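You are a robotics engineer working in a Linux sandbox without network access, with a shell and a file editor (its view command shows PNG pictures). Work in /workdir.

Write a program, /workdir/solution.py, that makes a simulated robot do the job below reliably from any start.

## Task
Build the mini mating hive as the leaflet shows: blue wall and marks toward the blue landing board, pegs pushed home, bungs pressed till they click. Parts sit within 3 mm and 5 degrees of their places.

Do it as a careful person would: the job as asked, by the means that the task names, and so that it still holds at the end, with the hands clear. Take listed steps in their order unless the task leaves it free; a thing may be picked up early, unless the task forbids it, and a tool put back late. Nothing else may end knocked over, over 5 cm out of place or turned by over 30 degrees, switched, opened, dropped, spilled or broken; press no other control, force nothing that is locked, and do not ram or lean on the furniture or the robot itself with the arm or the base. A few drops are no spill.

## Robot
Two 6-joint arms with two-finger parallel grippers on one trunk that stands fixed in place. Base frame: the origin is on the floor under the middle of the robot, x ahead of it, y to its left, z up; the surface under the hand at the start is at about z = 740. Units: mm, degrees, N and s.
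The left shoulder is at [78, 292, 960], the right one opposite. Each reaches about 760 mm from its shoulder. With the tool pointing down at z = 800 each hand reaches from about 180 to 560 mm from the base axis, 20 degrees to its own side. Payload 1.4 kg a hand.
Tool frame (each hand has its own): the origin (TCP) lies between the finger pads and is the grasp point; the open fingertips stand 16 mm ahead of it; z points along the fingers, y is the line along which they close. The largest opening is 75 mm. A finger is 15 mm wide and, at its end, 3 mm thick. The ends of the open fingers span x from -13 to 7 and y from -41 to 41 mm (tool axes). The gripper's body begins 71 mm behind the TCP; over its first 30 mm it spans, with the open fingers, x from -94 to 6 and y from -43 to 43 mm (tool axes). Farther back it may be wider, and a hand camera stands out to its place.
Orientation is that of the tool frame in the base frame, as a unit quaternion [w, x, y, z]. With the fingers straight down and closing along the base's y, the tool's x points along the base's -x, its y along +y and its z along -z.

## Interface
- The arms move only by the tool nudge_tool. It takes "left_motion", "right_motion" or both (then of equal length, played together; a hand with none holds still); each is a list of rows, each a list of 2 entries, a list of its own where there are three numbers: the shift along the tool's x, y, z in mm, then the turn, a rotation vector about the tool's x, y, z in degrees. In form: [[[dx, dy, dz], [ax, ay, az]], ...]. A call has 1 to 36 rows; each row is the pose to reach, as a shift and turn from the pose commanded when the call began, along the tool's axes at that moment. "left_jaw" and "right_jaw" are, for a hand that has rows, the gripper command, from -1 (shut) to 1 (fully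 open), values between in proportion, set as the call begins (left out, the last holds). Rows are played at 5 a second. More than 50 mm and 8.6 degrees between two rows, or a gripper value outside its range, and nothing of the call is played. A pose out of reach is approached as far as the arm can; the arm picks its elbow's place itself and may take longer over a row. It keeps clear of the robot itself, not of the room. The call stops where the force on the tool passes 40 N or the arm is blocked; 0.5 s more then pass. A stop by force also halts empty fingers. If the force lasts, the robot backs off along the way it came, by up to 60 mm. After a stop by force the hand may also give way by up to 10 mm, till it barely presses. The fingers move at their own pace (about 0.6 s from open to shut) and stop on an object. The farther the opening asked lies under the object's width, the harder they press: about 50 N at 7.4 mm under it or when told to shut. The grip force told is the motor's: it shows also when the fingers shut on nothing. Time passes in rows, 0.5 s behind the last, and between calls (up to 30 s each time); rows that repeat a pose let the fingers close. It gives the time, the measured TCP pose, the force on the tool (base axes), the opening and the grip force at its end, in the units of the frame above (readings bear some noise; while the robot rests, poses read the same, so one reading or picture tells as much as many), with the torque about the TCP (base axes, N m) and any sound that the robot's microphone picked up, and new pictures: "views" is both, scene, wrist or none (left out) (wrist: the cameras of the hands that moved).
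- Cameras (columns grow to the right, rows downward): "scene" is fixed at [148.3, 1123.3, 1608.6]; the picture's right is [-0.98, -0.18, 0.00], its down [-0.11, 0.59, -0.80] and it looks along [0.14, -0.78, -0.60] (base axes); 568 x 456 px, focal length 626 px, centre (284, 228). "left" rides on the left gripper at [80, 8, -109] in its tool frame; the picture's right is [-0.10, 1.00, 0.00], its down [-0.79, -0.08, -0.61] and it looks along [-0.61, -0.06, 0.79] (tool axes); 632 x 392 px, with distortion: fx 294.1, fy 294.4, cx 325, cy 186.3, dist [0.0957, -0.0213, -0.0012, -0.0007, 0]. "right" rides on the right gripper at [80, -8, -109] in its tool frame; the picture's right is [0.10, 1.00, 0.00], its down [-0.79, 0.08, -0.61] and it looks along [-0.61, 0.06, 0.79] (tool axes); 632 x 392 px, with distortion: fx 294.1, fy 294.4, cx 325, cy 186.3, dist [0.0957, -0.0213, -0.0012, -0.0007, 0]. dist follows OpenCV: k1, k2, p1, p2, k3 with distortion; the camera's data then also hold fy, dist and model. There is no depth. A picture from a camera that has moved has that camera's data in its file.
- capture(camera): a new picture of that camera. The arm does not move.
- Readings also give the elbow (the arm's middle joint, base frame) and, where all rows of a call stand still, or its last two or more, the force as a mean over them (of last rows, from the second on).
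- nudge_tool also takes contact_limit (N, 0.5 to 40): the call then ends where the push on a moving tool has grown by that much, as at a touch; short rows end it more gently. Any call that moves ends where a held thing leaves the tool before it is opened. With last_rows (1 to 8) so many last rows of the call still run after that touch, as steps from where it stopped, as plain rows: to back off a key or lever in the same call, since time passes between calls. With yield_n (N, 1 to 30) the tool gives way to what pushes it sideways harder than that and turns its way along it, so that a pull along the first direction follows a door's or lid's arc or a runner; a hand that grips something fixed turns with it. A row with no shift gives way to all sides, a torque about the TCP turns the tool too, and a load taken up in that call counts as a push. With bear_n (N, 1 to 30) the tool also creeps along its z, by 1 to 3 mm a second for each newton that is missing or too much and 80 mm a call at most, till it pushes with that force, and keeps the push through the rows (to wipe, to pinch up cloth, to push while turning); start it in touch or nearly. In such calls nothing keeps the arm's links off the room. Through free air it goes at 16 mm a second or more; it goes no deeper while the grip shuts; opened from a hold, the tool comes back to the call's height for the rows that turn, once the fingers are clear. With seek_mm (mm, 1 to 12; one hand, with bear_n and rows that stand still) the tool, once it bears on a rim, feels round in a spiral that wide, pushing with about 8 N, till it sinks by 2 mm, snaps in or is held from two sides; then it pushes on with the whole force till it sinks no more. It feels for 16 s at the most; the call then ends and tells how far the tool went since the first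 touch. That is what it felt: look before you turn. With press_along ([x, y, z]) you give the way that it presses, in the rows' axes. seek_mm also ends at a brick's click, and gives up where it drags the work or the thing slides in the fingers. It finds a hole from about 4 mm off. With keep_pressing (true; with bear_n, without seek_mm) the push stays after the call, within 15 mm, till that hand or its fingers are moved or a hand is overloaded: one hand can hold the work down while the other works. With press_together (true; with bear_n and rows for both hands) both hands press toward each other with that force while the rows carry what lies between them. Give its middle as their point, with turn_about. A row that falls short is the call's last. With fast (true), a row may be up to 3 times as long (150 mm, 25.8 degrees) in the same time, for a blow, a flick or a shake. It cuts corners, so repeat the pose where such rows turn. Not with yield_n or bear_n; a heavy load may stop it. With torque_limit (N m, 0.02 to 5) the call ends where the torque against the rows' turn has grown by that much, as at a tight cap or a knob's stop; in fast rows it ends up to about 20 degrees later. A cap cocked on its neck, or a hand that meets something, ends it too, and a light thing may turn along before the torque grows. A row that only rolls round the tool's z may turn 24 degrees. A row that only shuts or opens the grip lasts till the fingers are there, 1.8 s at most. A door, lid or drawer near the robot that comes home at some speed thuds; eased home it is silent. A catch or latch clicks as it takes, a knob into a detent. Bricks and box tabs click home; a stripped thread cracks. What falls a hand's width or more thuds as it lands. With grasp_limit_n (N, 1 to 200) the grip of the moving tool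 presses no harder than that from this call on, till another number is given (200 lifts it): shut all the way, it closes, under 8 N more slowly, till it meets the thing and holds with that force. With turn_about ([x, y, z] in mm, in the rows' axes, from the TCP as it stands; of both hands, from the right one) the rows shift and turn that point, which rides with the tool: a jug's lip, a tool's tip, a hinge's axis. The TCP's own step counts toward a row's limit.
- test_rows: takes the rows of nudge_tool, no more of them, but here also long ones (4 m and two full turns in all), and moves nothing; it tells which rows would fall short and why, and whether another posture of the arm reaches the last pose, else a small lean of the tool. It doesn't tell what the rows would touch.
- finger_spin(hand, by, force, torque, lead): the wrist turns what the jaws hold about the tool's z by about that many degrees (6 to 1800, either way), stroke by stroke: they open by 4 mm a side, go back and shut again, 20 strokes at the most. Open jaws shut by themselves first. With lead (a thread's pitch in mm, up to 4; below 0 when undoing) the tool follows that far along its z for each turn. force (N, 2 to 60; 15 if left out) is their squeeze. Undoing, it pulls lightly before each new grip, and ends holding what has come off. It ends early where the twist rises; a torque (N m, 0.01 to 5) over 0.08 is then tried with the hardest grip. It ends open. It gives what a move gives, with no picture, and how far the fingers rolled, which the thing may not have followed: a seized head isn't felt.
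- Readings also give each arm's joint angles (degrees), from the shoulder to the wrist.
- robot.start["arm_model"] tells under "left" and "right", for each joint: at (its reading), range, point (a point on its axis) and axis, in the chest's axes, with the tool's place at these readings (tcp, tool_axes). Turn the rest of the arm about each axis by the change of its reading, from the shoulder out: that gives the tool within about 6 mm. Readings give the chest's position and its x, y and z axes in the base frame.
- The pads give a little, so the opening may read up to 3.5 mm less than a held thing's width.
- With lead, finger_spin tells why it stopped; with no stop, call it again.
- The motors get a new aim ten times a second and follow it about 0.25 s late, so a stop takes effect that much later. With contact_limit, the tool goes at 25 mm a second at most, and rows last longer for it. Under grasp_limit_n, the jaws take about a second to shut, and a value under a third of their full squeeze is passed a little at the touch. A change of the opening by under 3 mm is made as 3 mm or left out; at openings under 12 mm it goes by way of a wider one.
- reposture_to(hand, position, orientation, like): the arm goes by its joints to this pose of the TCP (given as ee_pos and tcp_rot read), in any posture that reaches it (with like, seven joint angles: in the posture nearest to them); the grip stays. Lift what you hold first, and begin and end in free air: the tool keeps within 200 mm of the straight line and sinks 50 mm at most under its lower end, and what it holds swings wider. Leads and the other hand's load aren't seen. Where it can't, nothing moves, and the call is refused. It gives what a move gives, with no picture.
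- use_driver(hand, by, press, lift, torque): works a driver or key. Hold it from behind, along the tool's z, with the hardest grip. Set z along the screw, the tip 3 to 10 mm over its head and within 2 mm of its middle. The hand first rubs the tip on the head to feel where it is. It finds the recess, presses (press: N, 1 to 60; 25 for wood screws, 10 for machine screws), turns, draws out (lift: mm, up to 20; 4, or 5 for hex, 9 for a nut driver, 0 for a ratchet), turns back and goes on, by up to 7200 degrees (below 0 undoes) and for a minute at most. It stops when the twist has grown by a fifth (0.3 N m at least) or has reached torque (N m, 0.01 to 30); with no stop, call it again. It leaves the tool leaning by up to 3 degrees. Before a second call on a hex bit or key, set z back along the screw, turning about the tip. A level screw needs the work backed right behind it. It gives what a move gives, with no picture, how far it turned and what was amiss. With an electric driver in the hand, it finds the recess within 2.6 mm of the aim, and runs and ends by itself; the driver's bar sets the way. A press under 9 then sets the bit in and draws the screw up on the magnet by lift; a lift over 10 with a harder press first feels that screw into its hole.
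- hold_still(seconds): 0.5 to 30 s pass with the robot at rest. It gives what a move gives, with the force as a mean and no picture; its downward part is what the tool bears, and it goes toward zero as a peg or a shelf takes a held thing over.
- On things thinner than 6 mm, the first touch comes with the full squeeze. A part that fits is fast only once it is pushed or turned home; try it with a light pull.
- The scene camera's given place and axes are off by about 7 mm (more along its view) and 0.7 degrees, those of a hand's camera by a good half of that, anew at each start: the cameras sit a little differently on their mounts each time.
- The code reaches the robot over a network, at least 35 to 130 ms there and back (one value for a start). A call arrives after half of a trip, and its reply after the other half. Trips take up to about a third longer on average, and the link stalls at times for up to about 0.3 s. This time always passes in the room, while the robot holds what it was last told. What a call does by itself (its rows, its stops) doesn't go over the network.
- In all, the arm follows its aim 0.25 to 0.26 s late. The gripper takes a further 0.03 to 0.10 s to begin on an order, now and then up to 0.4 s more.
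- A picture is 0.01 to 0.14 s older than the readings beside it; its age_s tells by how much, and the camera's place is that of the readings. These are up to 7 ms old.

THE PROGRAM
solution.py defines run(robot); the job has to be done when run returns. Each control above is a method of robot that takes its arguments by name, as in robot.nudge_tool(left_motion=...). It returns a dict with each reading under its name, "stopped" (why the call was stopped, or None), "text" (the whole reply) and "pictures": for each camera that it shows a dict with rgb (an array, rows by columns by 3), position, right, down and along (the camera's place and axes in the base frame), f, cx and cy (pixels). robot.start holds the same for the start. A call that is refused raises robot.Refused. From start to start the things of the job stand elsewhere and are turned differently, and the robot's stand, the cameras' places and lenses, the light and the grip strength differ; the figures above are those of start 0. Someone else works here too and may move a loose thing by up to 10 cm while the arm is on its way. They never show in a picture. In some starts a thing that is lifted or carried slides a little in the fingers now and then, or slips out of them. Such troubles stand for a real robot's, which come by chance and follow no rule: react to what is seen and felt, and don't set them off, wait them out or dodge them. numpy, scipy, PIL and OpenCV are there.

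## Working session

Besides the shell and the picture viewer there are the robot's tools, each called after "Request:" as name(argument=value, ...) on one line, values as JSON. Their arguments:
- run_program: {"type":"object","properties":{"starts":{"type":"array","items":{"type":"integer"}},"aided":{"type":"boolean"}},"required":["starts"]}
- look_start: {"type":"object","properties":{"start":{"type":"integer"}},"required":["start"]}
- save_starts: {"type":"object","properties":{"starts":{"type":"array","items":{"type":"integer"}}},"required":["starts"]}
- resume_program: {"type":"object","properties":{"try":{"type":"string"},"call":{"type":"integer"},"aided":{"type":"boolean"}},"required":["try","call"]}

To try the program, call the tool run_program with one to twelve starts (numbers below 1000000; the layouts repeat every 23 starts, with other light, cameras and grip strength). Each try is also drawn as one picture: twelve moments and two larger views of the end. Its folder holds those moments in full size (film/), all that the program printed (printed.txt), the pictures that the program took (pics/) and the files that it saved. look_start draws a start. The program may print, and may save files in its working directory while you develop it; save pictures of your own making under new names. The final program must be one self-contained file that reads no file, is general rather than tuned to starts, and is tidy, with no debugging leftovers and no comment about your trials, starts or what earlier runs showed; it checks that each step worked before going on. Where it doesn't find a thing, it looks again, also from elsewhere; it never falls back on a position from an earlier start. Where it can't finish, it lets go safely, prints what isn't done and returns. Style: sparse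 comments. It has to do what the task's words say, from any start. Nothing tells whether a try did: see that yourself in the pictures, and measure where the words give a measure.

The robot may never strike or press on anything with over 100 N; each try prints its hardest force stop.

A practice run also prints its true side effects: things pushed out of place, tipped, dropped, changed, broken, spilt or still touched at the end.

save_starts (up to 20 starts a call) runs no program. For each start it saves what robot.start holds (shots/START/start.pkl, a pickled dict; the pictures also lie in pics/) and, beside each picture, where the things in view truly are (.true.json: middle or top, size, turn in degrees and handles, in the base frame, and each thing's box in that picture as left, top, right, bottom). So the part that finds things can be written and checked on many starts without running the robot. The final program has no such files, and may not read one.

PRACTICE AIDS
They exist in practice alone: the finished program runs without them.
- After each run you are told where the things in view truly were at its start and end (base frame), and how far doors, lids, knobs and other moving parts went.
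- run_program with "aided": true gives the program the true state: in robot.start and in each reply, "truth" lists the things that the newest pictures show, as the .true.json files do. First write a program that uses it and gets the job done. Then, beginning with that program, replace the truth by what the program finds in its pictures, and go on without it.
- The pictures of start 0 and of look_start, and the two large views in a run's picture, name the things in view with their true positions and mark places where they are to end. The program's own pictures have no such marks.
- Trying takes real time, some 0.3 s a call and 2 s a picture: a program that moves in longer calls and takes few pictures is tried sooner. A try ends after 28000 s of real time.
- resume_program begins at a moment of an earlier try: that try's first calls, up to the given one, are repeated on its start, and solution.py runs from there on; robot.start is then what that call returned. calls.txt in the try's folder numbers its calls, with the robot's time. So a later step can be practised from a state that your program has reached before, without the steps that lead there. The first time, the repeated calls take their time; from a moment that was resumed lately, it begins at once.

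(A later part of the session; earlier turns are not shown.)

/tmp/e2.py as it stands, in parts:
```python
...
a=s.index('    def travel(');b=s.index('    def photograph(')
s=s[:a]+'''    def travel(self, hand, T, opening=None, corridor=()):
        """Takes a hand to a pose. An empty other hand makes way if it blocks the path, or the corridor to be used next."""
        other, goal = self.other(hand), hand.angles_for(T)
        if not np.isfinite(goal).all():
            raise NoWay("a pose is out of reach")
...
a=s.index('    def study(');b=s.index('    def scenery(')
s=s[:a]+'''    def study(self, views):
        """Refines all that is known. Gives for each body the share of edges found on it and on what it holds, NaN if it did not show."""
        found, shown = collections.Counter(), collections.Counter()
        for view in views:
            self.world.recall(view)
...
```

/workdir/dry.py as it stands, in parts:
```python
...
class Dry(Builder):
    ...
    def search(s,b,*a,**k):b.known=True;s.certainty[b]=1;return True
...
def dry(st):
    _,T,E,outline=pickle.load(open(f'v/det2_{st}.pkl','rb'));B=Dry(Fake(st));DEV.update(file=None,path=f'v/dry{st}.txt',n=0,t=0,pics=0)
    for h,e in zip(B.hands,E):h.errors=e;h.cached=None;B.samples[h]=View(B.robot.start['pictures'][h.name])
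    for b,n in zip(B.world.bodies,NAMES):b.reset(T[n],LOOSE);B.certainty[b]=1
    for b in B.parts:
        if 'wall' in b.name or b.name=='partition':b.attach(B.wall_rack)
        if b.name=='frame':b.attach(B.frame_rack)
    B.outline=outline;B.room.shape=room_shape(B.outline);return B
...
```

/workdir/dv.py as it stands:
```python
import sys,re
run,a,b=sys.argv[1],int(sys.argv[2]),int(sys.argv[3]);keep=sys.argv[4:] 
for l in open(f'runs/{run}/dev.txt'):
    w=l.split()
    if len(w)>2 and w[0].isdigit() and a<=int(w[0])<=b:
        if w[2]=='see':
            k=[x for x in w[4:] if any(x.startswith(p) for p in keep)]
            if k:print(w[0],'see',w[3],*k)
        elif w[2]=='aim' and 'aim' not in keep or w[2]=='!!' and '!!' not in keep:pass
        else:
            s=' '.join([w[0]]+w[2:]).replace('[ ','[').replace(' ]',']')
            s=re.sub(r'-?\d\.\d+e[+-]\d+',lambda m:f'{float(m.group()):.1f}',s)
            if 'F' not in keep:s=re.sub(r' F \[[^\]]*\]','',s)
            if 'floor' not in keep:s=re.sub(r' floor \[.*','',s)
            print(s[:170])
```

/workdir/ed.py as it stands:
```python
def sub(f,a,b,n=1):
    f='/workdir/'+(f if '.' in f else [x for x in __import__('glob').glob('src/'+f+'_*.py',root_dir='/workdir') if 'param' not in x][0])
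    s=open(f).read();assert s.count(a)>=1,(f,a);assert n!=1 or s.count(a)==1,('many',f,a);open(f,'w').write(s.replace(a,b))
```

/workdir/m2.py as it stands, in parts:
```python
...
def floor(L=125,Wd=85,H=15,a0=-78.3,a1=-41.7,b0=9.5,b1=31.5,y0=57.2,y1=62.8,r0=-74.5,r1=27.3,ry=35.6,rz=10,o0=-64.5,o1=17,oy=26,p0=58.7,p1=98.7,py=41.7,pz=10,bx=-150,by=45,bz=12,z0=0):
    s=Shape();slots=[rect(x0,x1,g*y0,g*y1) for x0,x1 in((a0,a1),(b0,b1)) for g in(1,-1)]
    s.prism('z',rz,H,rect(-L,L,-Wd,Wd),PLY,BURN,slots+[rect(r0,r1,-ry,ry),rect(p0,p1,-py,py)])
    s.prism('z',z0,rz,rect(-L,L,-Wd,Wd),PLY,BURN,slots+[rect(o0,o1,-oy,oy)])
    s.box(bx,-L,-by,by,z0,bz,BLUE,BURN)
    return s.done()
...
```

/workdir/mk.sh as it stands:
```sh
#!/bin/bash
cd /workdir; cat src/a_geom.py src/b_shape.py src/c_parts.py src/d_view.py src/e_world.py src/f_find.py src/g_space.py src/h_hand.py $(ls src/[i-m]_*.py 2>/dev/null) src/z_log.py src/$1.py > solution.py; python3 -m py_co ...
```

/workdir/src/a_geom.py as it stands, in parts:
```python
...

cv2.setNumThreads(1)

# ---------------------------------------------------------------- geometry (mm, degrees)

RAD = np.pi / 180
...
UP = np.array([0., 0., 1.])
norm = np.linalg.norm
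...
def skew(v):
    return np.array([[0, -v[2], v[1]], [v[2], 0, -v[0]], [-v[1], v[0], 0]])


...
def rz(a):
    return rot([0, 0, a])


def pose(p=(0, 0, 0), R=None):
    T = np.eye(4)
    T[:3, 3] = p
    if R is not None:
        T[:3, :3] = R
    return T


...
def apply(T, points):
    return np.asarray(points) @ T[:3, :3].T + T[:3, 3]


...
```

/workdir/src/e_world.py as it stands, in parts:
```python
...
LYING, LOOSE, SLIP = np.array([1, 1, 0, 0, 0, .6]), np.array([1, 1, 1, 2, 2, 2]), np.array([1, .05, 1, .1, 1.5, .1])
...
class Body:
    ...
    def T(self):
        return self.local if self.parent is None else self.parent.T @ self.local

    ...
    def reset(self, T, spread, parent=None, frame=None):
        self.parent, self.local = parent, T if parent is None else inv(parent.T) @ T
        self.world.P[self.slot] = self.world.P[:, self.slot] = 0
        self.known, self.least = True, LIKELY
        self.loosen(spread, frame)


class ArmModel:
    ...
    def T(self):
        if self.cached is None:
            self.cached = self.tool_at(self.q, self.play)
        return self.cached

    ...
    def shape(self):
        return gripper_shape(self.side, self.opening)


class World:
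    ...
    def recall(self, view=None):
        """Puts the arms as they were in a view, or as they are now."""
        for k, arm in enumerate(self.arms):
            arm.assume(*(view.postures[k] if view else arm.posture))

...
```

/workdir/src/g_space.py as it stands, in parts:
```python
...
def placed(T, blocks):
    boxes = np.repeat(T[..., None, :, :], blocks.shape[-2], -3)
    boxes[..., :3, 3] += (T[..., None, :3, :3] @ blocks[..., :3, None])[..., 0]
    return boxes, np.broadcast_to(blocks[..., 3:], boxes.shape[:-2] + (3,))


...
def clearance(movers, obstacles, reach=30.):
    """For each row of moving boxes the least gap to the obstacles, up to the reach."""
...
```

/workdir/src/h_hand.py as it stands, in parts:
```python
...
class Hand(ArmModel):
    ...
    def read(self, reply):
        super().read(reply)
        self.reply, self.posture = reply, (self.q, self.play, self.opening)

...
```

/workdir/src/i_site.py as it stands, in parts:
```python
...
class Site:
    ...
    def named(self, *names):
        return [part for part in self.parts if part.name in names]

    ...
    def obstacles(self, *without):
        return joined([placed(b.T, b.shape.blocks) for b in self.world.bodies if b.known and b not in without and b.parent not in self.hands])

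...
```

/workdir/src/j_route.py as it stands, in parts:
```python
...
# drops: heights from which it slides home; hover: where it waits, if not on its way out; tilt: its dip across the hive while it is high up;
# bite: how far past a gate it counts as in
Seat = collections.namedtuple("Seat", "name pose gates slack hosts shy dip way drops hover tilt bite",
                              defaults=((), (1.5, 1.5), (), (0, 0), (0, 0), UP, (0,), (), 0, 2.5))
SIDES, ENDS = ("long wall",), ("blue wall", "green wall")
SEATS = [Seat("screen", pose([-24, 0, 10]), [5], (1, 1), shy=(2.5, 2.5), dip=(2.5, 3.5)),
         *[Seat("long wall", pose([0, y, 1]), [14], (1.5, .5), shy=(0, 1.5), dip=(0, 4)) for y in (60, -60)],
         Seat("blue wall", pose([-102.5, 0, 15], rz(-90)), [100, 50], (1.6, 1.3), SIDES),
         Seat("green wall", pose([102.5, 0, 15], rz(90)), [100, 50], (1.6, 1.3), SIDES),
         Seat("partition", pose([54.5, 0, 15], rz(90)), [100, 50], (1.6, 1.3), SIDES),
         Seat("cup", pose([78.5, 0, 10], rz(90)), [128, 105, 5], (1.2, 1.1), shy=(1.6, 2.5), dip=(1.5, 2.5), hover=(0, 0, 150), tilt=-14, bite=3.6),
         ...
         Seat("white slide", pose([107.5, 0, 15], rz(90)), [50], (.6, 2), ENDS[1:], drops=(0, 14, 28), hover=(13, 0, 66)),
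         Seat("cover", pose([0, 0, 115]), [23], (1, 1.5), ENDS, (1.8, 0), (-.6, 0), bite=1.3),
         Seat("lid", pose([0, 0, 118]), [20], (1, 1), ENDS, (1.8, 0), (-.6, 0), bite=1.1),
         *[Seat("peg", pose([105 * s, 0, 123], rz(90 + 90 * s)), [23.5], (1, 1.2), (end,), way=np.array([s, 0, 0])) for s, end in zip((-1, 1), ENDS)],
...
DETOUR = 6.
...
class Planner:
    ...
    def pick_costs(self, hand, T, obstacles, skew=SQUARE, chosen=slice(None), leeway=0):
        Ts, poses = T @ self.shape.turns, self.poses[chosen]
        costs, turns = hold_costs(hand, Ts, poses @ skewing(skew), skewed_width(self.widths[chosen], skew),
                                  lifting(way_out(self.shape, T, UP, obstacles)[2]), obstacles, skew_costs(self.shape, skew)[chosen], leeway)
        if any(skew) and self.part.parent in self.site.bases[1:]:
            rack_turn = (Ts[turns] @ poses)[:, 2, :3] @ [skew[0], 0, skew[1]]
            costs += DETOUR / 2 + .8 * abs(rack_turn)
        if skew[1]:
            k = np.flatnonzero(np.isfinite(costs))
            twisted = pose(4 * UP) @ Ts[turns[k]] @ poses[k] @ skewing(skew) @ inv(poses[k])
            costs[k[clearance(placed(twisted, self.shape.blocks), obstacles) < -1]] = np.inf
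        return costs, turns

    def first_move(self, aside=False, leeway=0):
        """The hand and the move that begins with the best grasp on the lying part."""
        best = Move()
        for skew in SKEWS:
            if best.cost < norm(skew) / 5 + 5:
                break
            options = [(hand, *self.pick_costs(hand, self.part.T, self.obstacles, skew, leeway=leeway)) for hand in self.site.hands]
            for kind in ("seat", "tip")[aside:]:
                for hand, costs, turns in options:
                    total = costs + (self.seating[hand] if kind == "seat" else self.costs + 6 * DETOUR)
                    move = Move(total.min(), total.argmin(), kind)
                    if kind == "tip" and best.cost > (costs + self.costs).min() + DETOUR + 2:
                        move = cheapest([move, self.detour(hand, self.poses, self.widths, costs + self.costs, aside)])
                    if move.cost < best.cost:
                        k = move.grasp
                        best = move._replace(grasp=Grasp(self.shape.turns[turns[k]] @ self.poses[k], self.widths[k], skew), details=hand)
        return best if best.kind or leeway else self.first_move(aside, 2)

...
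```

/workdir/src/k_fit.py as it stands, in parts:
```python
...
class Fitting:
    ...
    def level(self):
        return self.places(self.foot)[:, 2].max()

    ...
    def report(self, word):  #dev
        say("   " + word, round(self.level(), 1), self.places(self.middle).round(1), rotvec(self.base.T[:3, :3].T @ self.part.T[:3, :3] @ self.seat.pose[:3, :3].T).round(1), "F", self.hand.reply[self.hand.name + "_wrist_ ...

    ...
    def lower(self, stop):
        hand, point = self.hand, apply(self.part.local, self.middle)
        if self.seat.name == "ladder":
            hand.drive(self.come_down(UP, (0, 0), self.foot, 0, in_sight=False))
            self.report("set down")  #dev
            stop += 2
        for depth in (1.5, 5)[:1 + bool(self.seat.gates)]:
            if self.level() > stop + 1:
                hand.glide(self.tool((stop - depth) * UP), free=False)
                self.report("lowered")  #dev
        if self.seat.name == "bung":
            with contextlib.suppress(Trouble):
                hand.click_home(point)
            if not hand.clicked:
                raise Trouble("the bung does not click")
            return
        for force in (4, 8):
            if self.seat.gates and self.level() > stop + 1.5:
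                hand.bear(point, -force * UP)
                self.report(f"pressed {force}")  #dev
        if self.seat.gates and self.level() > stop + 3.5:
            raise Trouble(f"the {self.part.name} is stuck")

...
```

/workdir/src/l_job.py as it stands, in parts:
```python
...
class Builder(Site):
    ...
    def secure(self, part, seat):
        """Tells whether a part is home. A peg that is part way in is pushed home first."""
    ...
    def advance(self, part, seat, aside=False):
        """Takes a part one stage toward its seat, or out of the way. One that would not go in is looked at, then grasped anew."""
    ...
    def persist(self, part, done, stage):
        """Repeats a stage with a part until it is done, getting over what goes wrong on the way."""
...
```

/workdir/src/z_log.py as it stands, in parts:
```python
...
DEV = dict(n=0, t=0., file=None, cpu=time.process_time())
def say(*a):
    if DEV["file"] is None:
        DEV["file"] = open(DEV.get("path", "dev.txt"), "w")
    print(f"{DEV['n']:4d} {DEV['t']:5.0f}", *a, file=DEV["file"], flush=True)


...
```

```bash
cd /workdir && cat src/f_find.py
```

```text
# ---------------------------------------------------------------- finding things by their colours

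# an area of (log(red / green), log(blue / green)) and a range of log(green), in hundredths and relative to the table
TONES = {TABLE: (rect(-9, 9, -9, 9), -50, 25), PLY: (rect(-40, -10, -5, 28), 55, 200), PINE: (rect(-36, -5, -10, 17), 10, 200), PRINT: (rect(-40, -10, 0, 35), 30, 200),
         WHITE: ([(-40, 17), (-22, 4), (-6, 4), (-15, 35), (-40, 35)], -20, 200), STEEL: (rect(-37, -19, 17, 37), -35, 52),
         GLASS: (rect(-37, -19, 15, 33), 0, 50), BLACK: (rect(-37, -7, 6, 37), -200, -35), RACK: (rect(-10, 10, -30, -2), 20, 80),
         BLUE: (rect(-130, -50, 30, 130), -200, 200), GREEN: (rect(-130, -50, -130, -10), -200, 200),
         ORANGE: (rect(20, 48, -130, -45), -200, 200), WAX: (rect(-12, 12, -110, -40), -200, 50),
         YELLOW: ([(-38, -8), (-20, -10), (-8, -35), (18, -55), (20, -130), (-30, -130)], -90, 200),
         RED: ([(22, 21), (22, 45), (130, 45), (130, -30), (80, -20), (55, 10)], -200, 200),
         BRICK: ([(20, 6), (45, 4), (70, -20), (70, -55), (40, -50), (20, -15)], -200, 200)}
rng = np.random.default_rng(0)
DIRECTIONS = np.array([unit([np.cos(2.4 * k + 1), np.sin(2.4 * k + 1), np.tan(np.arcsin(k / 100 - .995))]) for k in range(200)])


@functools.lru_cache(24)
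def tones(view):
    """The three channels, in hundredths and with 128 for the table."""
    r, g, b = cv2.split(np.log(cv2.GaussianBlur(view.rgb, (0, 0), .7).astype(np.float32) + 6))
    tone = np.stack([r - g - .34, b - g + .34, g - 4.48])
    coarse = tone[:, ::6, ::6].reshape(3, -1)
    table = coarse[:, (abs(coarse) < [[.12], [.12], [.45]]).all(0)]
    middle = np.median(table, 1)[:, None, None] if table.shape[1] > 500 else 0
    return np.clip((tone - middle) * 100 + 128.5, 0, 255).astype(np.uint8)


@functools.lru_cache(None)
def tone_tables(colour):
    area, low, high = TONES[colour]
    hues = cv2.fillPoly(np.zeros((256, 256), np.float32), [np.array(area) + 128], 1)
    return cv2.GaussianBlur(hues, (0, 0), 2.5), np.clip(np.minimum(np.arange(256) - 128 - low, high + 128 - np.arange(256)) / 15 + .5, 0, 1).astype(np.float32)


def colour_share(view, colour):
    (red, blue, light), (hues, lights) = tones(view), tone_tables(colour)
    return hues[blue, red] * cv2.LUT(light, lights)


@functools.lru_cache(None)
def confusable(a, b):
    return a == PRINT or a == GREY and b in (WHITE, STEEL, GLASS, BLACK, PRINT) or a in TONES and all((x * y).max() > .6 for x, y in zip(tone_tables(a), tone_tables(b)))


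def probes(items, reach, up, top, most=80):
    """For each colour, pairs of points just inside and just outside the borders of its faces."""
    pairs = {}
    for shape, T in items:
        for loops, normal, colour, lift in shape.faces:
            shows = colour in TONES and up @ T[:3, :3] @ normal > (.5 if colour == RACK else -.5)
            for k, loop in enumerate(loops if shows else []):
                a = shape.vertices[loop]
                along = np.roll(a, -1, 0) - a
                area, length = np.cross(a, along).sum(0) @ normal / 2, norm(along, axis=1)
                if k and abs(area) < 300:
                    continue
                i = rng.choice(len(a), rng.poisson(length.sum() / 3), p=length / length.sum())
                border = a[i] + rng.random((len(i), 1)) * along[i]
                out = np.cross(along[i], normal) / length[i, None] * np.sign(area) * (-1 if k else 1)
                inner, outer = border - out * min(.7 * reach, abs(area) / length.sum()), border + out * reach
                clear = (abs(outer[:, None] - shape.blocks[:, :3]) > shape.blocks[:, 3:] + .5).any(2).all(1) | (lift > 0)
                pairs.setdefault(colour, []).extend(apply(T, np.stack([inner, outer], 1)[clear & (apply(T, inner) @ up < top)]))
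    return {colour: (np.array(p)[rng.permutation(len(p))[:most]], len(p) ** .5) for colour, p in pairs.items() if p}


@functools.lru_cache(None)
def surface_points(shape, count=150):
    """Points spread over the faces of a shape, their normals, and from which directions nothing of it hides them."""
    corners, normals = [], []
    for loops, normal, _, _ in shape.faces:
        loop = shape.vertices[loops[0]]
        corners += [(loop.mean(0), loop[i - 1], loop[i]) for i in range(len(loop))]
        normals += [normal] * len(loop)
    corners = np.array(corners)
    area = np.cumsum(norm(np.cross(corners[:, 1] - corners[:, 0], corners[:, 2] - corners[:, 0]), axis=1))
    k = np.searchsorted(area, (np.arange(count) + .5) / count * area[-1])
    points, normals = (rng.dirichlet([1, 1, 1], count)[..., None] * corners[k]).sum(1), np.array(normals)[k]
    relative = shape.blocks[:, :3] - points[:, None]
    own = (abs(relative + .3 * normals[:, None]) < shape.blocks[:, 3:]).all(2)
    middle, half = relative / DIRECTIONS[:, None, None], shape.blocks[:, 3:] / abs(DIRECTIONS[:, None, None])
    hit = (middle + half).min(3) > np.maximum((middle - half).max(3), .3)
    return points, normals, ~(hit & ~own).any(2)


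def evolve(Ts, judge, centre, radius, free, finest):
    """Improves the best of these poses by trial, keeping unlike ones alive; gives (score, pose), best first."""
    scores = judge(Ts)
    for keep, spread in zip((240, 160, 120, 100, 80, 70, 60, 50, 50, 50), np.geomspace(.25 * radius + 4 * finest, finest, 10)):
        order = np.argsort(-scores)[:4 * keep]
        marks = np.c_[Ts[order, :3, :3].reshape(-1, 9), (Ts[order, :3, :3] @ centre + Ts[order, :3, 3]) / radius]
        rivals = np.tril(cdist(marks, marks) < .8, -1).sum(1)
        Ts = np.repeat(Ts[order[np.argsort(-scores[order] * .85 ** rivals)[:keep]]], 12, 0)
        change = rng.normal(size=(len(Ts), 6)) * free * spread * (np.arange(len(Ts)) % 12 > 0)[:, None] * rng.random((len(Ts), 1))
        R = Rotation.from_rotvec(change[:, 3:] / radius).as_matrix() @ Ts[:, :3, :3]
        Ts[:, :3, 3] += change[:, :3] + (Ts[:, :3, :3] - R) @ centre
        Ts[:, :3, :3] = R
        scores = judge(Ts).reshape(-1, 12)
        Ts, scores = Ts[np.arange(len(scores)) * 12 + scores.argmax(1)], scores.max(1)
    return [(scores[k], Ts[k]) for k in np.argsort(-scores)]


def moved_points(Ts, points):
    return ((Ts[:, :3].reshape(-1, 4).astype(np.float32)) @ np.c_[points, np.ones(len(points))].T.astype(np.float32)).reshape(len(Ts), 3, -1)


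class Finder:
    """Looks for things in a set of views, leaving out what known things hide or explain."""

    def __init__(self, world, views, ignore=()):
        self.sights = []
        for view in views:
            world.recall(view)
            eye = inv(view.arm.camera())
            items = [(t.shape, eye @ t.T) for t in world.in_view(view.arm, view) if t not in ignore]
            depth, face = view.render(items)
            free = 1 / np.maximum(cv2.dilate(np.where(view.valid & ~view.behind_hand, depth, 1), np.ones((3, 3))), 1e-4)
            self.sights.append((view, eye, free, face.astype(np.int16), [f[2] for shape, _ in items for f in shape.faces]))

    def evidence(self, sight, colour):
        """For each pixel: how well it shows the colour, and up to what distance that tells something."""
        view, _, free, face, colours = sight
        known = {c: confusable(c, colour) for c in set(colours)}
        unclear = cv2.dilate(np.array([known[c] for c in colours] + [0], np.uint8)[face], np.ones((5, 5)))
        return cv2.merge([colour_share(view, colour), np.where(unclear, -1, free).astype(np.float32)])

    def volume(self, colour, low, size, step):
        """How consistently each cell of a box shows the colour."""
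        nx, ny, nz = size.tolist()
        total, weight = np.full((nz, ny, nx), .03, np.float32), np.full((nz, ny, nx), .4, np.float32)
        for sight in self.sights:
            view, eye, image = sight[0], sight[1], self.evidence(sight, colour)
            K = np.array([[view.f, 0, view.c[0]], [0, view.f, view.c[1]], [0, 0, 1]])
            across = (np.arange(nx) * eye[2, 0] + np.arange(ny)[:, None] * eye[2, 1]).astype(np.float32) * step
            for k in range(nz):
                corner = apply(eye, low + k * step * UP)
                share, free = cv2.split(cv2.warpPerspective(image, K @ np.c_[eye[:3, :2] * step, corner], (nx, ny),
                                                            flags=cv2.WARP_INVERSE_MAP | cv2.INTER_NEAREST))
                distance = across + np.float32(corner[2] + step / 2)
                w = ((distance < free) & (distance > 50)) * (1e5 / (distance * distance + 3e4))
                total[k] += w * share
                weight[k] += w
        return np.pad(total / weight, 1)

    def search(self, items, low, high, rest=None, step=4., avoid=(), turn=180):
        """Likely poses in a box. With rest they are that pose, turned and shifted over the table."""
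        up, free = (0 * UP, np.ones(6)) if rest is None else (rest[2, :3], np.array([1, 1, 0, 0, 0, 1]))
        pairs, volumes, starts = probes(items, step, up, high[2] - TABLE_Z + 1), {}, []
        for colour, (points, _) in pairs.items():
            top = high[2] if rest is None else min(apply(rest, points)[..., 2].max() + step, high[2])
            volume = volumes[colour] = self.volume(colour, low, np.ceil((np.r_[high[:2], max(top, low[2])] - low) / step).astype(int) + 1, step)
            for place, radius in avoid:
                x, y = ((place - low) / step + 1).astype(int)[:2].tolist()
                volume *= cv2.circle(np.ones(volume.shape[1:], np.float32), (x, y), int(radius / step), .1, -1)
            for point in points[:12, 0]:
                layer = 0 if rest is None else int(np.clip((apply(rest, point)[2] - low[2]) / step + 1.5, 1, len(volume) - 2))
                part, n = volume if rest is None else volume[layer:layer + 1], 700 // len(pairs)
                cells = np.flatnonzero(part >= .3 * part.max())
                chance = part.ravel()[cells].astype(float) ** 3
                places = low + step * (np.transpose(np.unravel_index(rng.choice(cells, n, p=chance / chance.sum()), part.shape))[:, ::-1] - 1)
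                Ts = np.tile(np.eye(4) if rest is None else rest, (n, 1, 1))
                turns = Rotation.random(n, rng) if rest is None else Rotation.from_rotvec(rng.uniform(-turn, turn, (n, 1)) * RAD * UP)
                Ts[:, :3, :3] = turns.as_matrix() @ Ts[:, :3, :3]
                Ts[:, :3, 3] += (places - Ts[:, :3, :3] @ point - Ts[:, :3, 3]) * free[:3]
                starts.append(Ts)

        def judge(Ts):
            total, to_cells = 0, pose(1.5 - low / step, np.eye(3) / step) @ Ts
            for colour, (points, weight) in pairs.items():
                x, y, z = np.moveaxis(moved_points(to_cells, points.reshape(-1, 3)).astype(np.int32), 1, 0)
                values = volumes[colour].ravel()[np.ravel_multi_index((z, y, x), volumes[colour].shape, mode="clip")]
                total = total + weight * (values[:, ::2].mean(1) - (.6 if rest is not None else .8) * values[:, 1::2].mean(1))
            return total / sum(weight for _, weight in pairs.values())

        Ts, points = np.concatenate(starts), np.vstack([p[:, 0] for p, _ in pairs.values()])
        return evolve(Ts, judge, points.mean(0), norm(points.std(0)), free, step / 4)

    def orient(self, shape, place):
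        """Likely poses of a part of one colour near a place, by how well outline and shading fit the views."""
        points, normals, bare = surface_points(shape)
        centre, colour, merits, used = points.mean(0), shape.faces[0][2], [], []
        cloud = place + rng.normal(size=(60, 3)) * shape.radius / 3
        for view, eye, free, *_ in self.sights:
            around = apply(eye, cloud)
            limit = cv2.remap(free, *view.pixels(around)[None].astype(np.float32).transpose(2, 0, 1), cv2.INTER_NEAREST)[0]
            merits.append(np.mean((limit > around[:, 2] - shape.radius) & (around[:, 2] > 50)) ** 2 / norm(around.mean(0)))
        for k in np.argsort(merits)[::-1][:np.count_nonzero(merits)][:7]:
            view, eye = self.sights[k][:2]
            share, free = cv2.split(self.evidence(self.sights[k], colour))
            lit = np.clip((tones(view)[0].astype(np.float32) + tones(view)[2] - 281) / 30, -1, 1)
            used.append((view, eye, cv2.merge([2 * share - .9, .5 * share * lit, free])))

        def judge(Ts):
            total, upward = np.zeros(len(Ts)), np.clip((Ts[:, 2, :3] @ normals.T - .45) / .35, -1, 1).astype(np.float32)
            for view, eye, image in used:
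                seen = eye @ Ts
                x, y, z = np.moveaxis(moved_points(seen, points), 1, 0)
                toward = inv(seen)[:, :3, 3] - centre
                toward /= norm(toward, axis=1)[:, None]
                facing = np.maximum(toward @ normals.T, 0).astype(np.float32) * bare[(toward @ DIRECTIONS.T).argmax(1)]
                scale = np.float32(view.f) / np.maximum(z, 20)
                fits, lit, free = cv2.split(cv2.remap(image, x * scale + np.float32(view.c[0]), y * scale + np.float32(view.c[1]), cv2.INTER_LINEAR))
                total += (facing * (fits + lit * upward) * (z < free + 3)).mean(1)
            sunk = np.maximum(TABLE_Z - 1 - moved_points(Ts, points)[:, 2].min(1), 0)
            return total * 4 / max(len(used), 1) - .04 * sunk

        Ts = np.tile(np.eye(4), (2400, 1, 1))
        square = Rotation.from_rotvec(rng.uniform(-3.2, 3.2, (1200, 1)) * UP) * Rotation.create_group("O")[rng.integers(24, size=1200)]
        Ts[:, :3, :3] = np.r_[Rotation.random(1200, rng).as_matrix(), square.as_matrix()]
        Ts[:, :3, 3] = place - Ts[:, :3, :3] @ centre + rng.normal(size=(len(Ts), 3)) * shape.radius / 12
        return evolve(Ts, judge, centre, norm(points.std(0)), np.ones(6), .5)

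    def table_outline(self):
        low, step = np.array([0, -900, TABLE_Z]), 8.
        shown = self.volume(TABLE, low, np.array([140, 225, 1]), step)[1, 1:-1, 1:-1] > .45
        cells = cv2.findNonZero(cv2.dilate(cv2.erode(shown.astype(np.uint8), np.ones((5, 5))), np.ones((7, 7))))
        return cv2.approxPolyDP(cv2.convexHull(cells), 1, True)[:, 0] * step + low[:2]


ON_TABLE = pose([0, 0, TABLE_Z])


def best_views(world, centre, views):
    ranked = []
    for view in views:
        world.recall(view)
        x, y, z = apply(inv(view.arm.camera()), centre)
        ranked.append(max(z, 1) * (1 + (x / z) ** 4 + 8 * (y / z) ** 4 + 4 * (y > 0) * (1 - min(abs(x / z), .8))) + 1e6 * (z < 40))
    return [views[k] for k in np.argsort(ranked)]


def agreement(world, bodies, views):
    """Fits these bodies to the views; gives the share of their edges that was found."""
    scores = []
    for view in views:
        world.recall(view)
        scores += world.observe(view.arm, view, bodies, .3).values()
    return sum(share * n for share, n in scores) / (sum(n for _, n in scores) + 5)


def distinct(found, shape, most):
    kept = []
    for score, T in found:
        points = apply(T, shape.vertices[::max(len(shape.vertices) // 24, 1)])
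        if score > .6 * found[0][0] and len(kept) < most and all(
                norm(points[:, None] - apply(other, shape.vertices), axis=2).min(1).max() > 4 + .05 * shape.radius for _, other in kept):
            kept.append((score, T))
    return kept


def flipped(shape, T):
    """The poses above the table in which the main block of a shape stays where it is at this one."""
    middle = pose(shape.blocks[0, :3])
    Ts = [T @ middle @ pose(R=rot(180 * axis)) @ inv(middle) for axis in np.eye(3)]
    return [T for T in Ts if apply(T, shape.vertices)[:, 2].min() > TABLE_Z - 5]


Trial = collections.namedtuple("Trial", "merit share pose state")


def trials(world, group, found, views, spread, shuffled=False):
    """Tries poses of a group [(body, pose in the group)] against the edges in the best views."""
    results, before, first = [], world.snapshot(), group[0][0]
    for score, T in found:
        first.reset(T, spread)
        for body, place in group[1:]:
            body.reset(T @ place, [1, 1, .2, .5, .2, .5], first)
        best = best_views(world, apply(T, first.shape.centre), views)[:5]
        share = agreement(world, [body for body, _ in group], rng.permutation(best) if shuffled else best)
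        results.append(Trial(share + min(score, 1) / 2, share, first.T, world.snapshot()))
        world.restore(before)
    return results


def winner(results):
    return max(results, key=lambda trial: trial.merit)


def locate(world, body, views, low, high, rests=(), contents=(), likely=()):
    """Finds a part: at the likely poses, else resting in one of these ways, else in any pose. Gives the share of its edges found."""
    group, shape, tried = [(body, np.eye(4)), *contents], body.shape, collections.defaultdict(list)
    items, small = [(b.shape, T) for b, T in group], shape.radius < 60
    best = winner([Trial(0, 0, None, world.snapshot())] + trials(world, group, [(.5, T) for T in likely], views, LOOSE * 1.2 if body.loose else LYING * 3))
    finder = Finder(world, views, [b for b, _ in group])
    rounds = [None] * small + list(rests) * (1 if len(rests) > 1 else 3) + [None] * 3 * body.loose
    for k, rest in enumerate(rounds):
        if best.share > max(.8 - .05 * k, .6):
            break
        found = finder.search(items, low, high, rest, avoid=tried[id(rest)])
        place = apply(found[0][1], shape.weight_centre)
        if rest is None and small:
            found = finder.orient(shape, apply(found[0][1], surface_points(shape)[0].mean(0)))
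        found = distinct(found, shape, 7 if small else 3)
        if len(shape.turns) == 1 and found:
            found += [(found[0][0], T) for T in flipped(shape, found[0][1])]
        outcome = trials(world, group, found, views, LOOSE * 1.5 if rest is None or len(rests) > 1 else LYING * 4)
        if max((trial.share for trial in outcome), default=0) < (.4 if rest is None else .25):
            tried[id(rest)].append((place, shape.radius))
        best = winner([best] + outcome)
    for _ in range(3):
        if body.loose and .2 < best.share < (.9 if small else .6):
            variants = [(2 * (best.merit - best.share), T) for T in [best.pose] * 2 + flipped(shape, best.pose) * small]
            best = winner([best] + trials(world, group, variants, views, LOOSE * (2 if small else 3.5), True))
    world.restore(best.state)
    return best.share
```

```bash
cd /workdir && python3 - <<'E'
from ed import sub
sub('j','''            rack_turn = (Ts[turns] @ poses)[:, 2, :3] @ [skew[0], 0, skew[1]]
            costs += DETOUR / 2 + .8 * abs(rack_turn)
''','''            costs += self.binding((Ts[turns] @ poses)[:, :3, :3] @ [skew[0], 0, skew[1]])
''')
sub('j','''    def first_move(self, aside=False, leeway=0):''','''    def binding(self, swings):
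        """A cost for swinging the part in its rack. Tipped away from the rack's middle, it would jam and take the rack along."""
        rack = self.part.parent
        outward = self.part.T[:3, 3] - apply(rack.T, rack.shape.weight_centre)
        return DETOUR / 2 + .8 * abs(swings[:, 2]) + np.maximum(np.cross(swings, UP) @ outward, 0) / 25

    def first_move(self, aside=False, leeway=0):''')
sub('k','''        if self.seat.gates and self.level() > stop + 3.5:
''','''        if self.seat.gates and self.level() > stop + self.seat.sink:
''')
sub('j','''# bite: how far past a gate it counts as in
Seat = collections.namedtuple("Seat", "name pose gates slack hosts shy dip way drops hover tilt bite",
                              defaults=((), (1.5, 1.5), (), (0, 0), (0, 0), UP, (0,), (), 0, 2.5))''','''# bite: how far past a gate it counts as in; sink: how far it may settle when it is let go
Seat = collections.namedtuple("Seat", "name pose gates slack hosts shy dip way drops hover tilt bite sink",
                              defaults=((), (1.5, 1.5), (), (0, 0), (0, 0), UP, (0,), (), 0, 2.5, 3.5))''')
sub('j','bite=1.3),','bite=1.3, sink=9),')
sub('j','bite=1.1),','bite=1.1, sink=9),')
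E
cat dry.py | head -70; (timeout 550 python3 dry.py 15 17 2>&1 | tail -80)
```

```text
import os,sys;os.environ['OPENBLAS_NUM_THREADS']='1'
exec(open('dev3.py').read())
import glob
for f in sorted(glob.glob('src/[i-m]_*.py'))+['src/z_log.py']:exec(compile(open(f).read(),f,'exec'))
NAMES='room leaflet floor wall_rack frame_rack small_rack blue green orange long0 long1 frame0 frame1 frame2 frame3 lid cover cup ladder screen yellow white bung0 bung1 peg0 peg1'.split()
class Fake:
    def __init__(s,st):s.start=start(st)
class Refused(Exception):pass
Fake.Refused=Refused
def nudge(self,rows,opening=None,**k):
    DEV['n']+=1;DEV['t']+=.6+.2*len(rows)
    self.assume(self.q,np.zeros(6),self.opening if opening is None else (opening or self.expect));self.posture=(self.q,self.play,self.opening);self.reply={**self.reply,'stopped':None};self.adrift=False;self.clicked=True
def send(self,commands,opening=None):
    if not np.isfinite(commands).all():raise Trouble('a pose is out of reach')
    q=self.link;n=np.linalg.cholesky(self.scatter(q))@rng.normal(size=6)*NOISE;z=self.lead(q,np.zeros(6))[0]
    for c in commands:
        z=self.lead(c,np.zeros(6))[0];b=self.lead(c,np.ones(6))[0]-z;q=np.clip(q,c+n-z-b,c+n-z+b)
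    p=self.load
    if p is not None and FIT and FIT[0].part is p:
        self.assume(q,np.zeros(6),self.opening);l=FIT[0].level()
        if l<0 and abs(FIT[0].places(FIT[0].middle)[:2]).max()<40:q=self.angles_for(pose(-l*UP)@self.T)
    self.command=commands[-1];self.assume(q,np.zeros(6),self.opening);self.nudge(commands,opening)
NOISE=.7;FIT=[];run0=Fitting.run
def run1(s,*a):
    FIT[:]=[s]
    try:return run0(s,*a)
    finally:FIT[:]=[]
Fitting.run=run1
Hand.nudge=nudge;Hand.send=send
class Dry(Builder):
    def photograph(s,*h):DEV['t']+=.7;DEV['pics']=DEV.get('pics',0)+len(h);return []
    def study(s,v):return collections.defaultdict(lambda:.9)
    def search(s,b,*a,**k):b.known=True;s.certainty[b]=1;return True
    def pinch_home(s,peg,seat):
        for h in s.hands:h.expect=20
        return super().pinch_home(peg,seat)
    def grasp(s,hand,part,g):hand.expect=g.width;return super().grasp(hand,part,g)
def dry(st):
    _,T,E,outline=pickle.load(open(f'v/det2_{st}.pkl','rb'));B=Dry(Fake(st));DEV.update(file=None,path=f'v/dry{st}.txt',n=0,t=0,pics=0)
    for h,e in zip(B.hands,E):h.errors=e;h.cached=None;B.samples[h]=View(B.robot.start['pictures'][h.name])
    for b,n in zip(B.world.bodies,NAMES):b.reset(T[n],LOOSE);B.certainty[b]=1
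    for b in B.parts:
        if 'wall' in b.name or b.name=='partition':b.attach(B.wall_rack)
        if b.name=='frame':b.attach(B.frame_rack)
    B.outline=outline;B.room.shape=room_shape(B.outline);return B
if __name__=='__main__':
  for st in map(int,sys.argv[1:]):
    B=dry(st);t=time.time()
    try:B.clear_site()
    except Trouble as e:say('FAIL',e)
    for seat in SEATS:
        try:B.fill(seat)
        except Trouble as e:
            say('FAIL',e);p=next(p for p in B.named(seat.name) if p not in B.seated)
            for h in B.hands:h.carry(None)
            p.reset(B.floor.T@seat.pose,LOOSE,B.floor);B.seated[p]=B.unfilled.pop(0).pose
    out=[]
    for l in open(f'v/dry{st}.txt'):
        w=l.split()[2:]
        if w[0]=='aside':out.append('ASIDE')
        if w[0]=='pick':i=w.index('lean');out.append(f"{w[1][:3]}:{w[i-3][0].upper()}{float(w[i-1]):.0f}"+(f"/{w[i+1]}" if w[i+1]!='0,0' else ''))
        if w[0]=='move' and w[-2]!='seat':out[-1]+='>'+w[-2]
        if w[0]=='TROUBLE':out.append('T('+l.split("('")[-1][4:-3][:28]+')')
        if w[0]=='FAIL':out.append('**FAIL')
    print(st,f"cpu{time.time()-t:.0f} t{DEV['t']:.0f} pics{DEV['pics']}",' '.join(k+(f'x{n}' if n>1 else '') for k,g in itertools.groupby(out) for n in [len(list(g))]),flush=True)
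15 cpu64 t1120 pics272 ASIDE whi:R21>lay scr:L1 lon:L22/-20,0>pass lon:L16/-26,0 blu:L1 gre:L12>pass par:L13/14,0 cup:R11>lay cup:L3 lad:R3 fra:R8>pass fra:R11 fra:R15/8,0 fra:R23/14,0 yel:R9>pass whi:L8>pass cov:R9>pass lid:L1 peg:L2 peg:R2 bun:L1 bun:L7
17 cpu62 t1189 pics287 ASIDE bun:L30>lay ASIDE bun:L9>lay ASIDE whi:R37/14,-14>pass>lay scr:L1 lon:R11>pass lon:R12>pass blu:L1 gre:L9>pass par:L2 cup:R11>lay cup:R2 lad:R2 fra:R3 fra:R2x2 fra:R10/8,0 yel:L2 whi:L8>pass cov:L2 lid:L1 peg:R9>pass peg:R2 bun:L6 bun:L12>lay bun:R5
```

```bash
cd /workdir && grep -H "DROPPED" runs/02[3-6]_*/dev.txt | sed 's/runs.//; s/.dev.txt//' ; grep -H "slipped by" runs/02[56]_*/dev.txt | sed 's/runs.//; s/.dev.txt//' | awk -F'[][]' '{split($2,a," "); if (a[1]>3||a[2]>6) print}'; grep -h "!!" runs/026*/dev.txt | cut -c12-120 | sed 's/[0-9.]\+/N/g' | sort | uniq -c | sort -rn | head; grep -n "#dev" src/[a-m]_*.py | grep -v "^\S*\s*say(\|^\S*\s*self.report(" | cut -c1-150
```

```text
023_start1:  72   192  DROPPED bung
023_start10: 404   858  DROPPED frame
023_start8:  72   191  DROPPED bung
024_start13:  77   211  DROPPED peg
024_start19: 342   740  DROPPED cup
024_start20:  97   261  DROPPED screen
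024_start20: 183   454  DROPPED screen
025_start13: 106   276  DROPPED screen
025_start15: 148   322  DROPPED long wall
025_start17: 109   309  DROPPED white slide
025_start7: 585  1239  DROPPED peg
026_start38: 105   234  DROPPED long wall
025_start13: 297   674   slipped by [8.7 0.2]
025_start16: 200   455   slipped by [ 9.5 11.9]
025_start17: 102   268   slipped by [ 4.7 15.1]
025_start17: 107   298   slipped by [3.6 1.9]
025_start17: 325   895   slipped by [18.  10.8]
025_start17: 604  1437   slipped by [5.7 9.9]
025_start20: 274   566   slipped by [10.   0.3]
025_start20: 508  1019   slipped by [ 1.7 14.6]
025_start22:  71   178   slipped by [ 11.5 122.8]
025_start4: 114   252   slipped by [8.  5.9]
025_start5: 462   981   slipped by [3.6 7.9]
025_start5: 467  1008   slipped by [5.4 0.6]
026_start24: 242   524   slipped by [9.3 0.4]
026_start34: 652  1347   slipped by [ 1.1 10.2]
     22    !! None ['heard: snap']
      1    !! stopped in row N (left hand): the held thing left the tool; the commanded pose is now the measured one 
src/h_hand.py:137:            if surprise > 40: say("   surprise", round(surprise), miss.round(1), slid * 1)  #dev
src/k_fit.py:34:    def report(self, word):  #dev
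src/l_job.py:94:                if angle: say("   tipped", angle)  #dev
src/l_job.py:197:        if off[0] < 30: say(" deviation", np.round(off, 1), untwist(inv(self.floor.T @ seat.pose) @ part.T).round(1), allowance)  #de
```

```bash
cd /workdir && for a in "023_start10 392 440" "024_start19 330 372" "024_start20 85 125" "025_start13 94 130" "025_start7 574 615"; do echo "== $a"; python3 dv.py $a '!!' | grep -v "sweep\|pushed\|PECK\|at grasp\| line \| q [lr]\|in hand\|land " | cut -c1-150 | head -22; done
```

```text
== 023_start10 392 440
394 search ladder 0.69 True [433. -68. 754.] [-0. 0. -179.]
394 moved by [0.8 1.2]
394 deviation [1. 0.3] [-0.0 -0.7 0.7 -0.1 0.0 -179.7] 0.0
394 DONE ladder
394 CHECKPOINT 8 cpu 150 rss 290
394 pick frame right seat 2.3 lean 0 w 18.0 [-40. 0. 79. 0. 150. 0.]
400 width 17.0 18.0 60.1
402 move frame right seat 0.7
403 !! stopped in row 8 (right hand): the held thing left the tool; the commanded pose is now the measured one ['stopped in row 8 (right hand): the he
403 TROUBLE Trouble('the right arm stopped in row 8 (right hand): the held thing left the tool; the commanded pose is now the measured one')
404 DROPPED frame
404 find frame
415 search small rack 0.29 True [244. 12. 740.] [0. 0. -80.]
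415 search frame 0.41 True [249. -152. 750.] [56. 86. 88.]
== 024_start19 330 372
331 search cup 0.14 True [381. 78. 867.] [-16. -14. -4.]
339 ENTER cup 105 try 2 no 132.7 [-15. 9. 119.9] [16.9 3.6 -0.5]
341 !! stopped in row 8 (right hand): the held thing left the tool; the commanded pose is now the measured one ['stopped in row 8 (right hand): the he
341 TROUBLE Trouble('the right arm stopped in row 8 (right hand): the held thing left the tool; the commanded pose is now the measured one')
342 DROPPED cup
342 find cup
353 search cup 0.15 True [385. 110. 865.] [1. -15. -1.]
== 024_start20 85 125
88 search screen 0.94 True [187. 207. 740.] [0. -0. 97.]
88 moved by [49.1 1.9]
88 pick screen left seat 8.3 lean 20,0 w 7.6 [-18. 0. 28. -180. 0. 0.]
95 width 10.8 7.6 4.5
96 !! stopped in row 6 (left hand): the held thing left the tool; the commanded pose is now the measured one ['stopped in row 6 (left hand): the held 
96 TROUBLE Trouble('the left arm stopped in row 6 (left hand): the held thing left the tool; the commanded pose is now the measured one')
97 DROPPED screen
97 find screen
108 search screen 0.9 True [179. 209. 740.] [0. 0. 95.]
108 moved by [38.8 20.9]
108 TROUBLE Trouble('the screen cannot be grasped')
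108 find screen
117 search screen 0.87 True [179. 208. 740.] [0. 0. 95.]
117 moved by [0.6 0.3]
117 pick screen left seat 11.8 lean 20,0 w 7.6 [-21. 0. 28. 180. 0. 0.]
122 !! None ["left hand out of reach, approached as far as the arm can: row 6 (row 6: the arm would meet the robot's body; short by 4.0 mm and 0.0 deg
122 surprise 70 [0.4 1.1 0.7 -0.9 -0. -0.1] [1 1 1 1 1 1]
== 025_start13 94 130
94 lowered 0.5 [1.8 0.1 0.4] [0.1 -0.3 0.2]
98 CHECKPOINT 0 cpu 84 rss 279
98 pick screen left seat 8.4 lean 26,0 w 7.6 [7. 0. 28. 180. 0. 0.]
104 width 11.3 7.6 7.4
105 !! stopped in row 6 (left hand): the held thing left the tool; the commanded pose is now the measured one ['stopped in row 6 (left hand): the held
105 TROUBLE Trouble('the left arm stopped in row 6 (left hand): the held thing left the tool; the commanded pose is now the measured one')
106 DROPPED screen
106 find screen
118 search screen 0.93 True [192. 131. 740.] [0. -0. 96.]
118 moved by [46.8 23.9]
118 pick screen left lay 11.1 lean 0,0 w 50.0 [0. -6. 30. -110. -110. -30.]
126 width 48.7 50.0 52.3
128 move screen left lay 7.9
== 025_start7 574 615
581 width 19.0 20.0 57.9
583 move peg left seat 0.3
584 !! stopped in row 12 (left hand): the held thing left the tool; the commanded pose is now the measured one ['heard: thud', 'stopped in row 12 (lef
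584 TROUBLE Trouble('the left arm stopped in row 12 (left hand): the held thing left the tool; the commanded pose is now the measured one')
585 DROPPED peg
585 find peg
595 search peg 0.32 True [383. 12. 756.] [-81. -60. -82.]
```

```bash
cd /workdir && for a in "023_start10 404 700" "025_start7 585 700"; do echo "== $a"; python3 dv.py $a '!!' | grep -v "sweep\|pushed\|PECK\|at grasp\| line \| q [lr]\|in hand\|land " | cut -c1-150 | head -30; done; tail -2 runs/023_start10/printed.txt runs/025_start7/printed.txt; python3 sm.py 025 | cut -c1-20 | tr '\n' ' '; grep -c "thud" runs/0[12][0-9]_*/dev.txt | grep -v ":0"
```

```text
== 023_start10 404 700
404 DROPPED frame
404 find frame
415 search small rack 0.29 True [244. 12. 740.] [0. 0. -80.]
415 search frame 0.41 True [249. -152. 750.] [56. 86. 88.]
449 search frame 0.37 False [253. -147. 751.] [62. 78. 88.]
449 TROUBLE Trouble('the frame was not found')
449 find frame
458 search small rack 0.24 True [245. 12. 740.] [0. 0. -80.]
458 search frame 0.25 True [258. -139. 749.] [63. 75. 79.]
497 search frame 0.34 False [253. -149. 750.] [59. 82. 89.]
497 TROUBLE Trouble('the frame was not found')
497 find frame
505 search small rack 0.28 True [245. 11. 740.] [0. 0. -80.]
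505 search frame 0.82 True [252. -150. 764.] [-66. 62. -40.]
505 moved by [87.1 93.7]
505 TROUBLE Trouble('the frame cannot be grasped')
505 TROUBLE Trouble('the frame cannot be grasped')
505 TROUBLE Trouble('the frame cannot be grasped')
505 FAIL frame gave up
507 TROUBLE Trouble('the frame cannot be grasped')
507 TROUBLE Trouble('the frame cannot be grasped')
507 TROUBLE Trouble('the frame cannot be grasped')
507 TROUBLE Trouble('the frame cannot be grasped')
507 TROUBLE Trouble('the frame cannot be grasped')
507 TROUBLE Trouble('the frame cannot be grasped')
507 FAIL frame gave up
507 TROUBLE Trouble('the frame cannot be grasped')
507 TROUBLE Trouble('the frame cannot be grasped')
507 TROUBLE Trouble('the frame cannot be grasped')
507 TROUBLE Trouble('the frame cannot be grasped')
== 025_start7 585 700
585 DROPPED peg
585 find peg
595 search peg 0.32 True [383. 12. 756.] [-81. -60. -82.]
627 search peg 0.85 False [384. 11. 749.] [20. 118. 116.]
627 moved by [142.5 133.6]
627 pick peg right pass 19.5 lean -26,0 w 5.0 [25. 15. 2. 89. -12. -12.]
633 width 3.4 5.0 58.3
635 width 3.4
636 move peg right pass 7.2
646 width 18.8 20.0 57.6
649 move peg left seat 0.3
660 slid 0.9 [-11.5 0.3 0.8] [0.2 -0.2 0.2]
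661 slid 0.9 [-4.2 -0. 0.8] [0. -0.1 0.3]
661 ENTER peg ok 0.9 [-4.2 -0. 0.8] [0. -0.1 0.3]
665 deviation [0.1 0.2] [-4.7 0. 0.1 0.1 0. 0.1] 21
673 pinched 25.4 19.8
677 DONE peg
677 CHECKPOINT 17 cpu 183 rss 288
677 pick peg right lay 11.5 lean 0,0 w 20.0 [-2. 0. 22. 166. 0. -69.]
683 width 19.0 20.0 57.8
685 move peg right lay 9.5
688 lowered 0.2 [1.6 -0.5 0.] [-0.3 -0.2 -0.2]
692 pick peg right seat 2.3 lean 0,0 w 20.0 [-17. 0. 26. 174. 0. 47.]
698 width 18.8 20.0 58.0
700 move peg right seat 0.6
025_start11 1910s AS 025_start13 1611s AS 025_start14 1530s AS 025_start15 1210s AS 025_start16 1911s AS 025_start17 2133s AS 025_start19 1600s AS 025_start20 1600s AS 025_start22 2099s AS 025_start4 1484s ASI 025_start5 1550s ASI 025_start7 1812s ASI runs/022_start14/dev.txt:2
runs/025_start17/dev.txt:1
runs/025_start7/dev.txt:1tail: option used in invalid context -- 2
```

```bash
cd /workdir && python3 - <<'E'
from ed import sub
sub('h','''class NoWay(Trouble):''','''SETBACKS = Trouble, ArithmeticError, ValueError, IndexError, cv2.error


class NoWay(Trouble):''')
sub('l','''            except Trouble as new:
                trouble = reason = new
''','''            except SETBACKS as new:
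                if not isinstance(new, Trouble): say("CRASH", traceback.format_exc())  #dev
                self.world.recall()
                trouble = reason = new
''')
sub('m','except (Trouble, robot.Refused) as reason:','except (*SETBACKS, robot.Refused) as reason:')
E
cat > fin.py <<'E'
import re,glob,subprocess
s=''.join(open(f).read() for f in ['src/a_geom.py','src/b_shape.py','src/c_parts.py']+sorted(glob.glob('src/[d-m]_*.py')))
s=re.sub(r'    def report\(self, word\):  #dev\n.*#dev\n\n','',s)
s=''.join(l for l in s.splitlines(True) if not l.rstrip().endswith('#dev'))
s=re.sub(r'\n+(# -{20})',r'\n\n\n\1',s).replace('cv2.setNumThreads(1)\n\n\n','cv2.setNumThreads(1)\n\n').rstrip()+'\n'
open('final.py','w').write(s);compile(s,'final.py','exec');print(len(s.splitlines()),'lines',max(map(len,s.splitlines())))
assert 'say(' not in s and 'report(' not in s and 'dev' not in s.replace('deviation','')
E
python3 fin.py; python3 -m pyflakes final.py 2>&1 | head; cat > unused.py <<'E'
import ast,collections,re
s=open('final.py').read();t=ast.parse(s)
words=collections.Counter(re.findall(r'[A-Za-z_]\w*',s))
print('once:',[w for w,n in words.items() if n==1 and re.search(rf'(def|class) {w}\b|^{w}\b|self\.{w}\b[^(]',s,re.M)])
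for f in ast.walk(t):
    if isinstance(f,ast.FunctionDef):
        st={n.id for n in ast.walk(f) if isinstance(n,ast.Name) and isinstance(n.ctx,ast.Store)}|{a.arg for a in f.args.args}
        ld={n.id for n in ast.walk(f) if isinstance(n,ast.Name) and isinstance(n.ctx,ast.Load)}
        if st-ld-{'_','self'}:print(f.name,st-ld-{'_','self'})
top={n.id for a in t.body if isinstance(a,ast.Assign) for n in ast.walk(a) if isinstance(n,ast.Name) and isinstance(n.ctx,ast.Store)}
print([w for w in top if words[w]==1])
E
python3 unused.py
cat > drop.py <<'E'
__name__='x';exec(open('dry.py').read())
import random
random.seed(int(sys.argv[1]));names=sys.argv[2:]
for rep in range(100):
  for k,seat in enumerate(SEATS):
    if k and SEATS[k-1].name==seat.name and seat.name!='long wall' or names and not any(n in seat.name for n in names):continue
    st=random.randrange(23);B=dry(st);DEV.update(path=f'v/drop{sys.argv[1]}.txt');t=time.time()
    for p in B.small_parts:p.known=False
    for s in SEATS[:k]:
        p=next(p for p in B.named(s.name) if p not in B.seated);p.reset(B.floor.T@s.pose,LOOSE*.1,B.floor);B.seated[p]=B.unfilled.pop(0).pose
    ps=[p for p in B.named(seat.name) if p not in B.seated];p=min(ps,key=lambda p:norm(p.T[:2,3]))
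    rests=[r for r in p.shape.rests if r[1]>12];i=random.randrange(len(rests))
    for _ in range(3000):
        T=pose([random.uniform(250,560),random.uniform(-380,380),0],rz(random.uniform(0,360)))@rests[i][0]
        if clearance(placed((pose(4*UP)@T)[None],p.shape.blocks),B.obstacles(p))[0]>2:break
    else:continue
    p.reset(T,LOOSE)
    try:B.tried.clear();B.persist(p,lambda:B.secure(p,seat),lambda:B.advance(p,seat))
    except Trouble as e:say('FAIL',e)
    out=[]
    for l in open(DEV['path']):
        w=l.split()[2:]
        if not w:continue
        if w[0]=='pick':j=w.index('lean');out.append(f"{w[j-3][0].upper()}{float(w[j-1]):.0f}"+(f"/{w[j+1]}" if w[j+1]!='0,0' else ''))
        if w[0]=='move' and w[-2]!='seat':out[-1]+='>'+w[-2]
        if w[0]=='TROUBLE':out.append('T('+l.split("('")[-1][4:-3][-16:]+')')
        if w[0] in('FAIL','CRASH'):out.append('**'+w[0])
    print(seat.name,'L',st,'rest',i,T[2,:3].round(1),apply(T,p.shape.centre).round(),f"cpu{time.time()-t:.0f}",' '.join(k+(f'x{n}' if n>1 else '') for k,g in itertools.groupby(out) for n in [len(list(g))])[:200],flush=True)
E
./mk.sh t14; (timeout 100 python3 drop.py 1 2>&1 | head -20)
```

```text
2647 lines 175
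python3.13: No module named pyflakes
once: ['__len__', 'rays']
[]
screen L 4 rest 0 [0. 0. 1.] [ 529. -357.  750.] cpu1 R3
long wall L 17 rest 0 [0. 1. 0.] [261. 124. 742.] cpu32 T(annot be grasped)x15 **FAIL
long wall L 13 rest 0 [0. 1. 0.] [ 435. -364.  742.] cpu29 T(annot be grasped)x15 **FAIL
blue wall L 5 rest 0 [ 0. -1.  0.] [288. 125. 746.] cpu34 T(annot be grasped)x15 **FAIL
```

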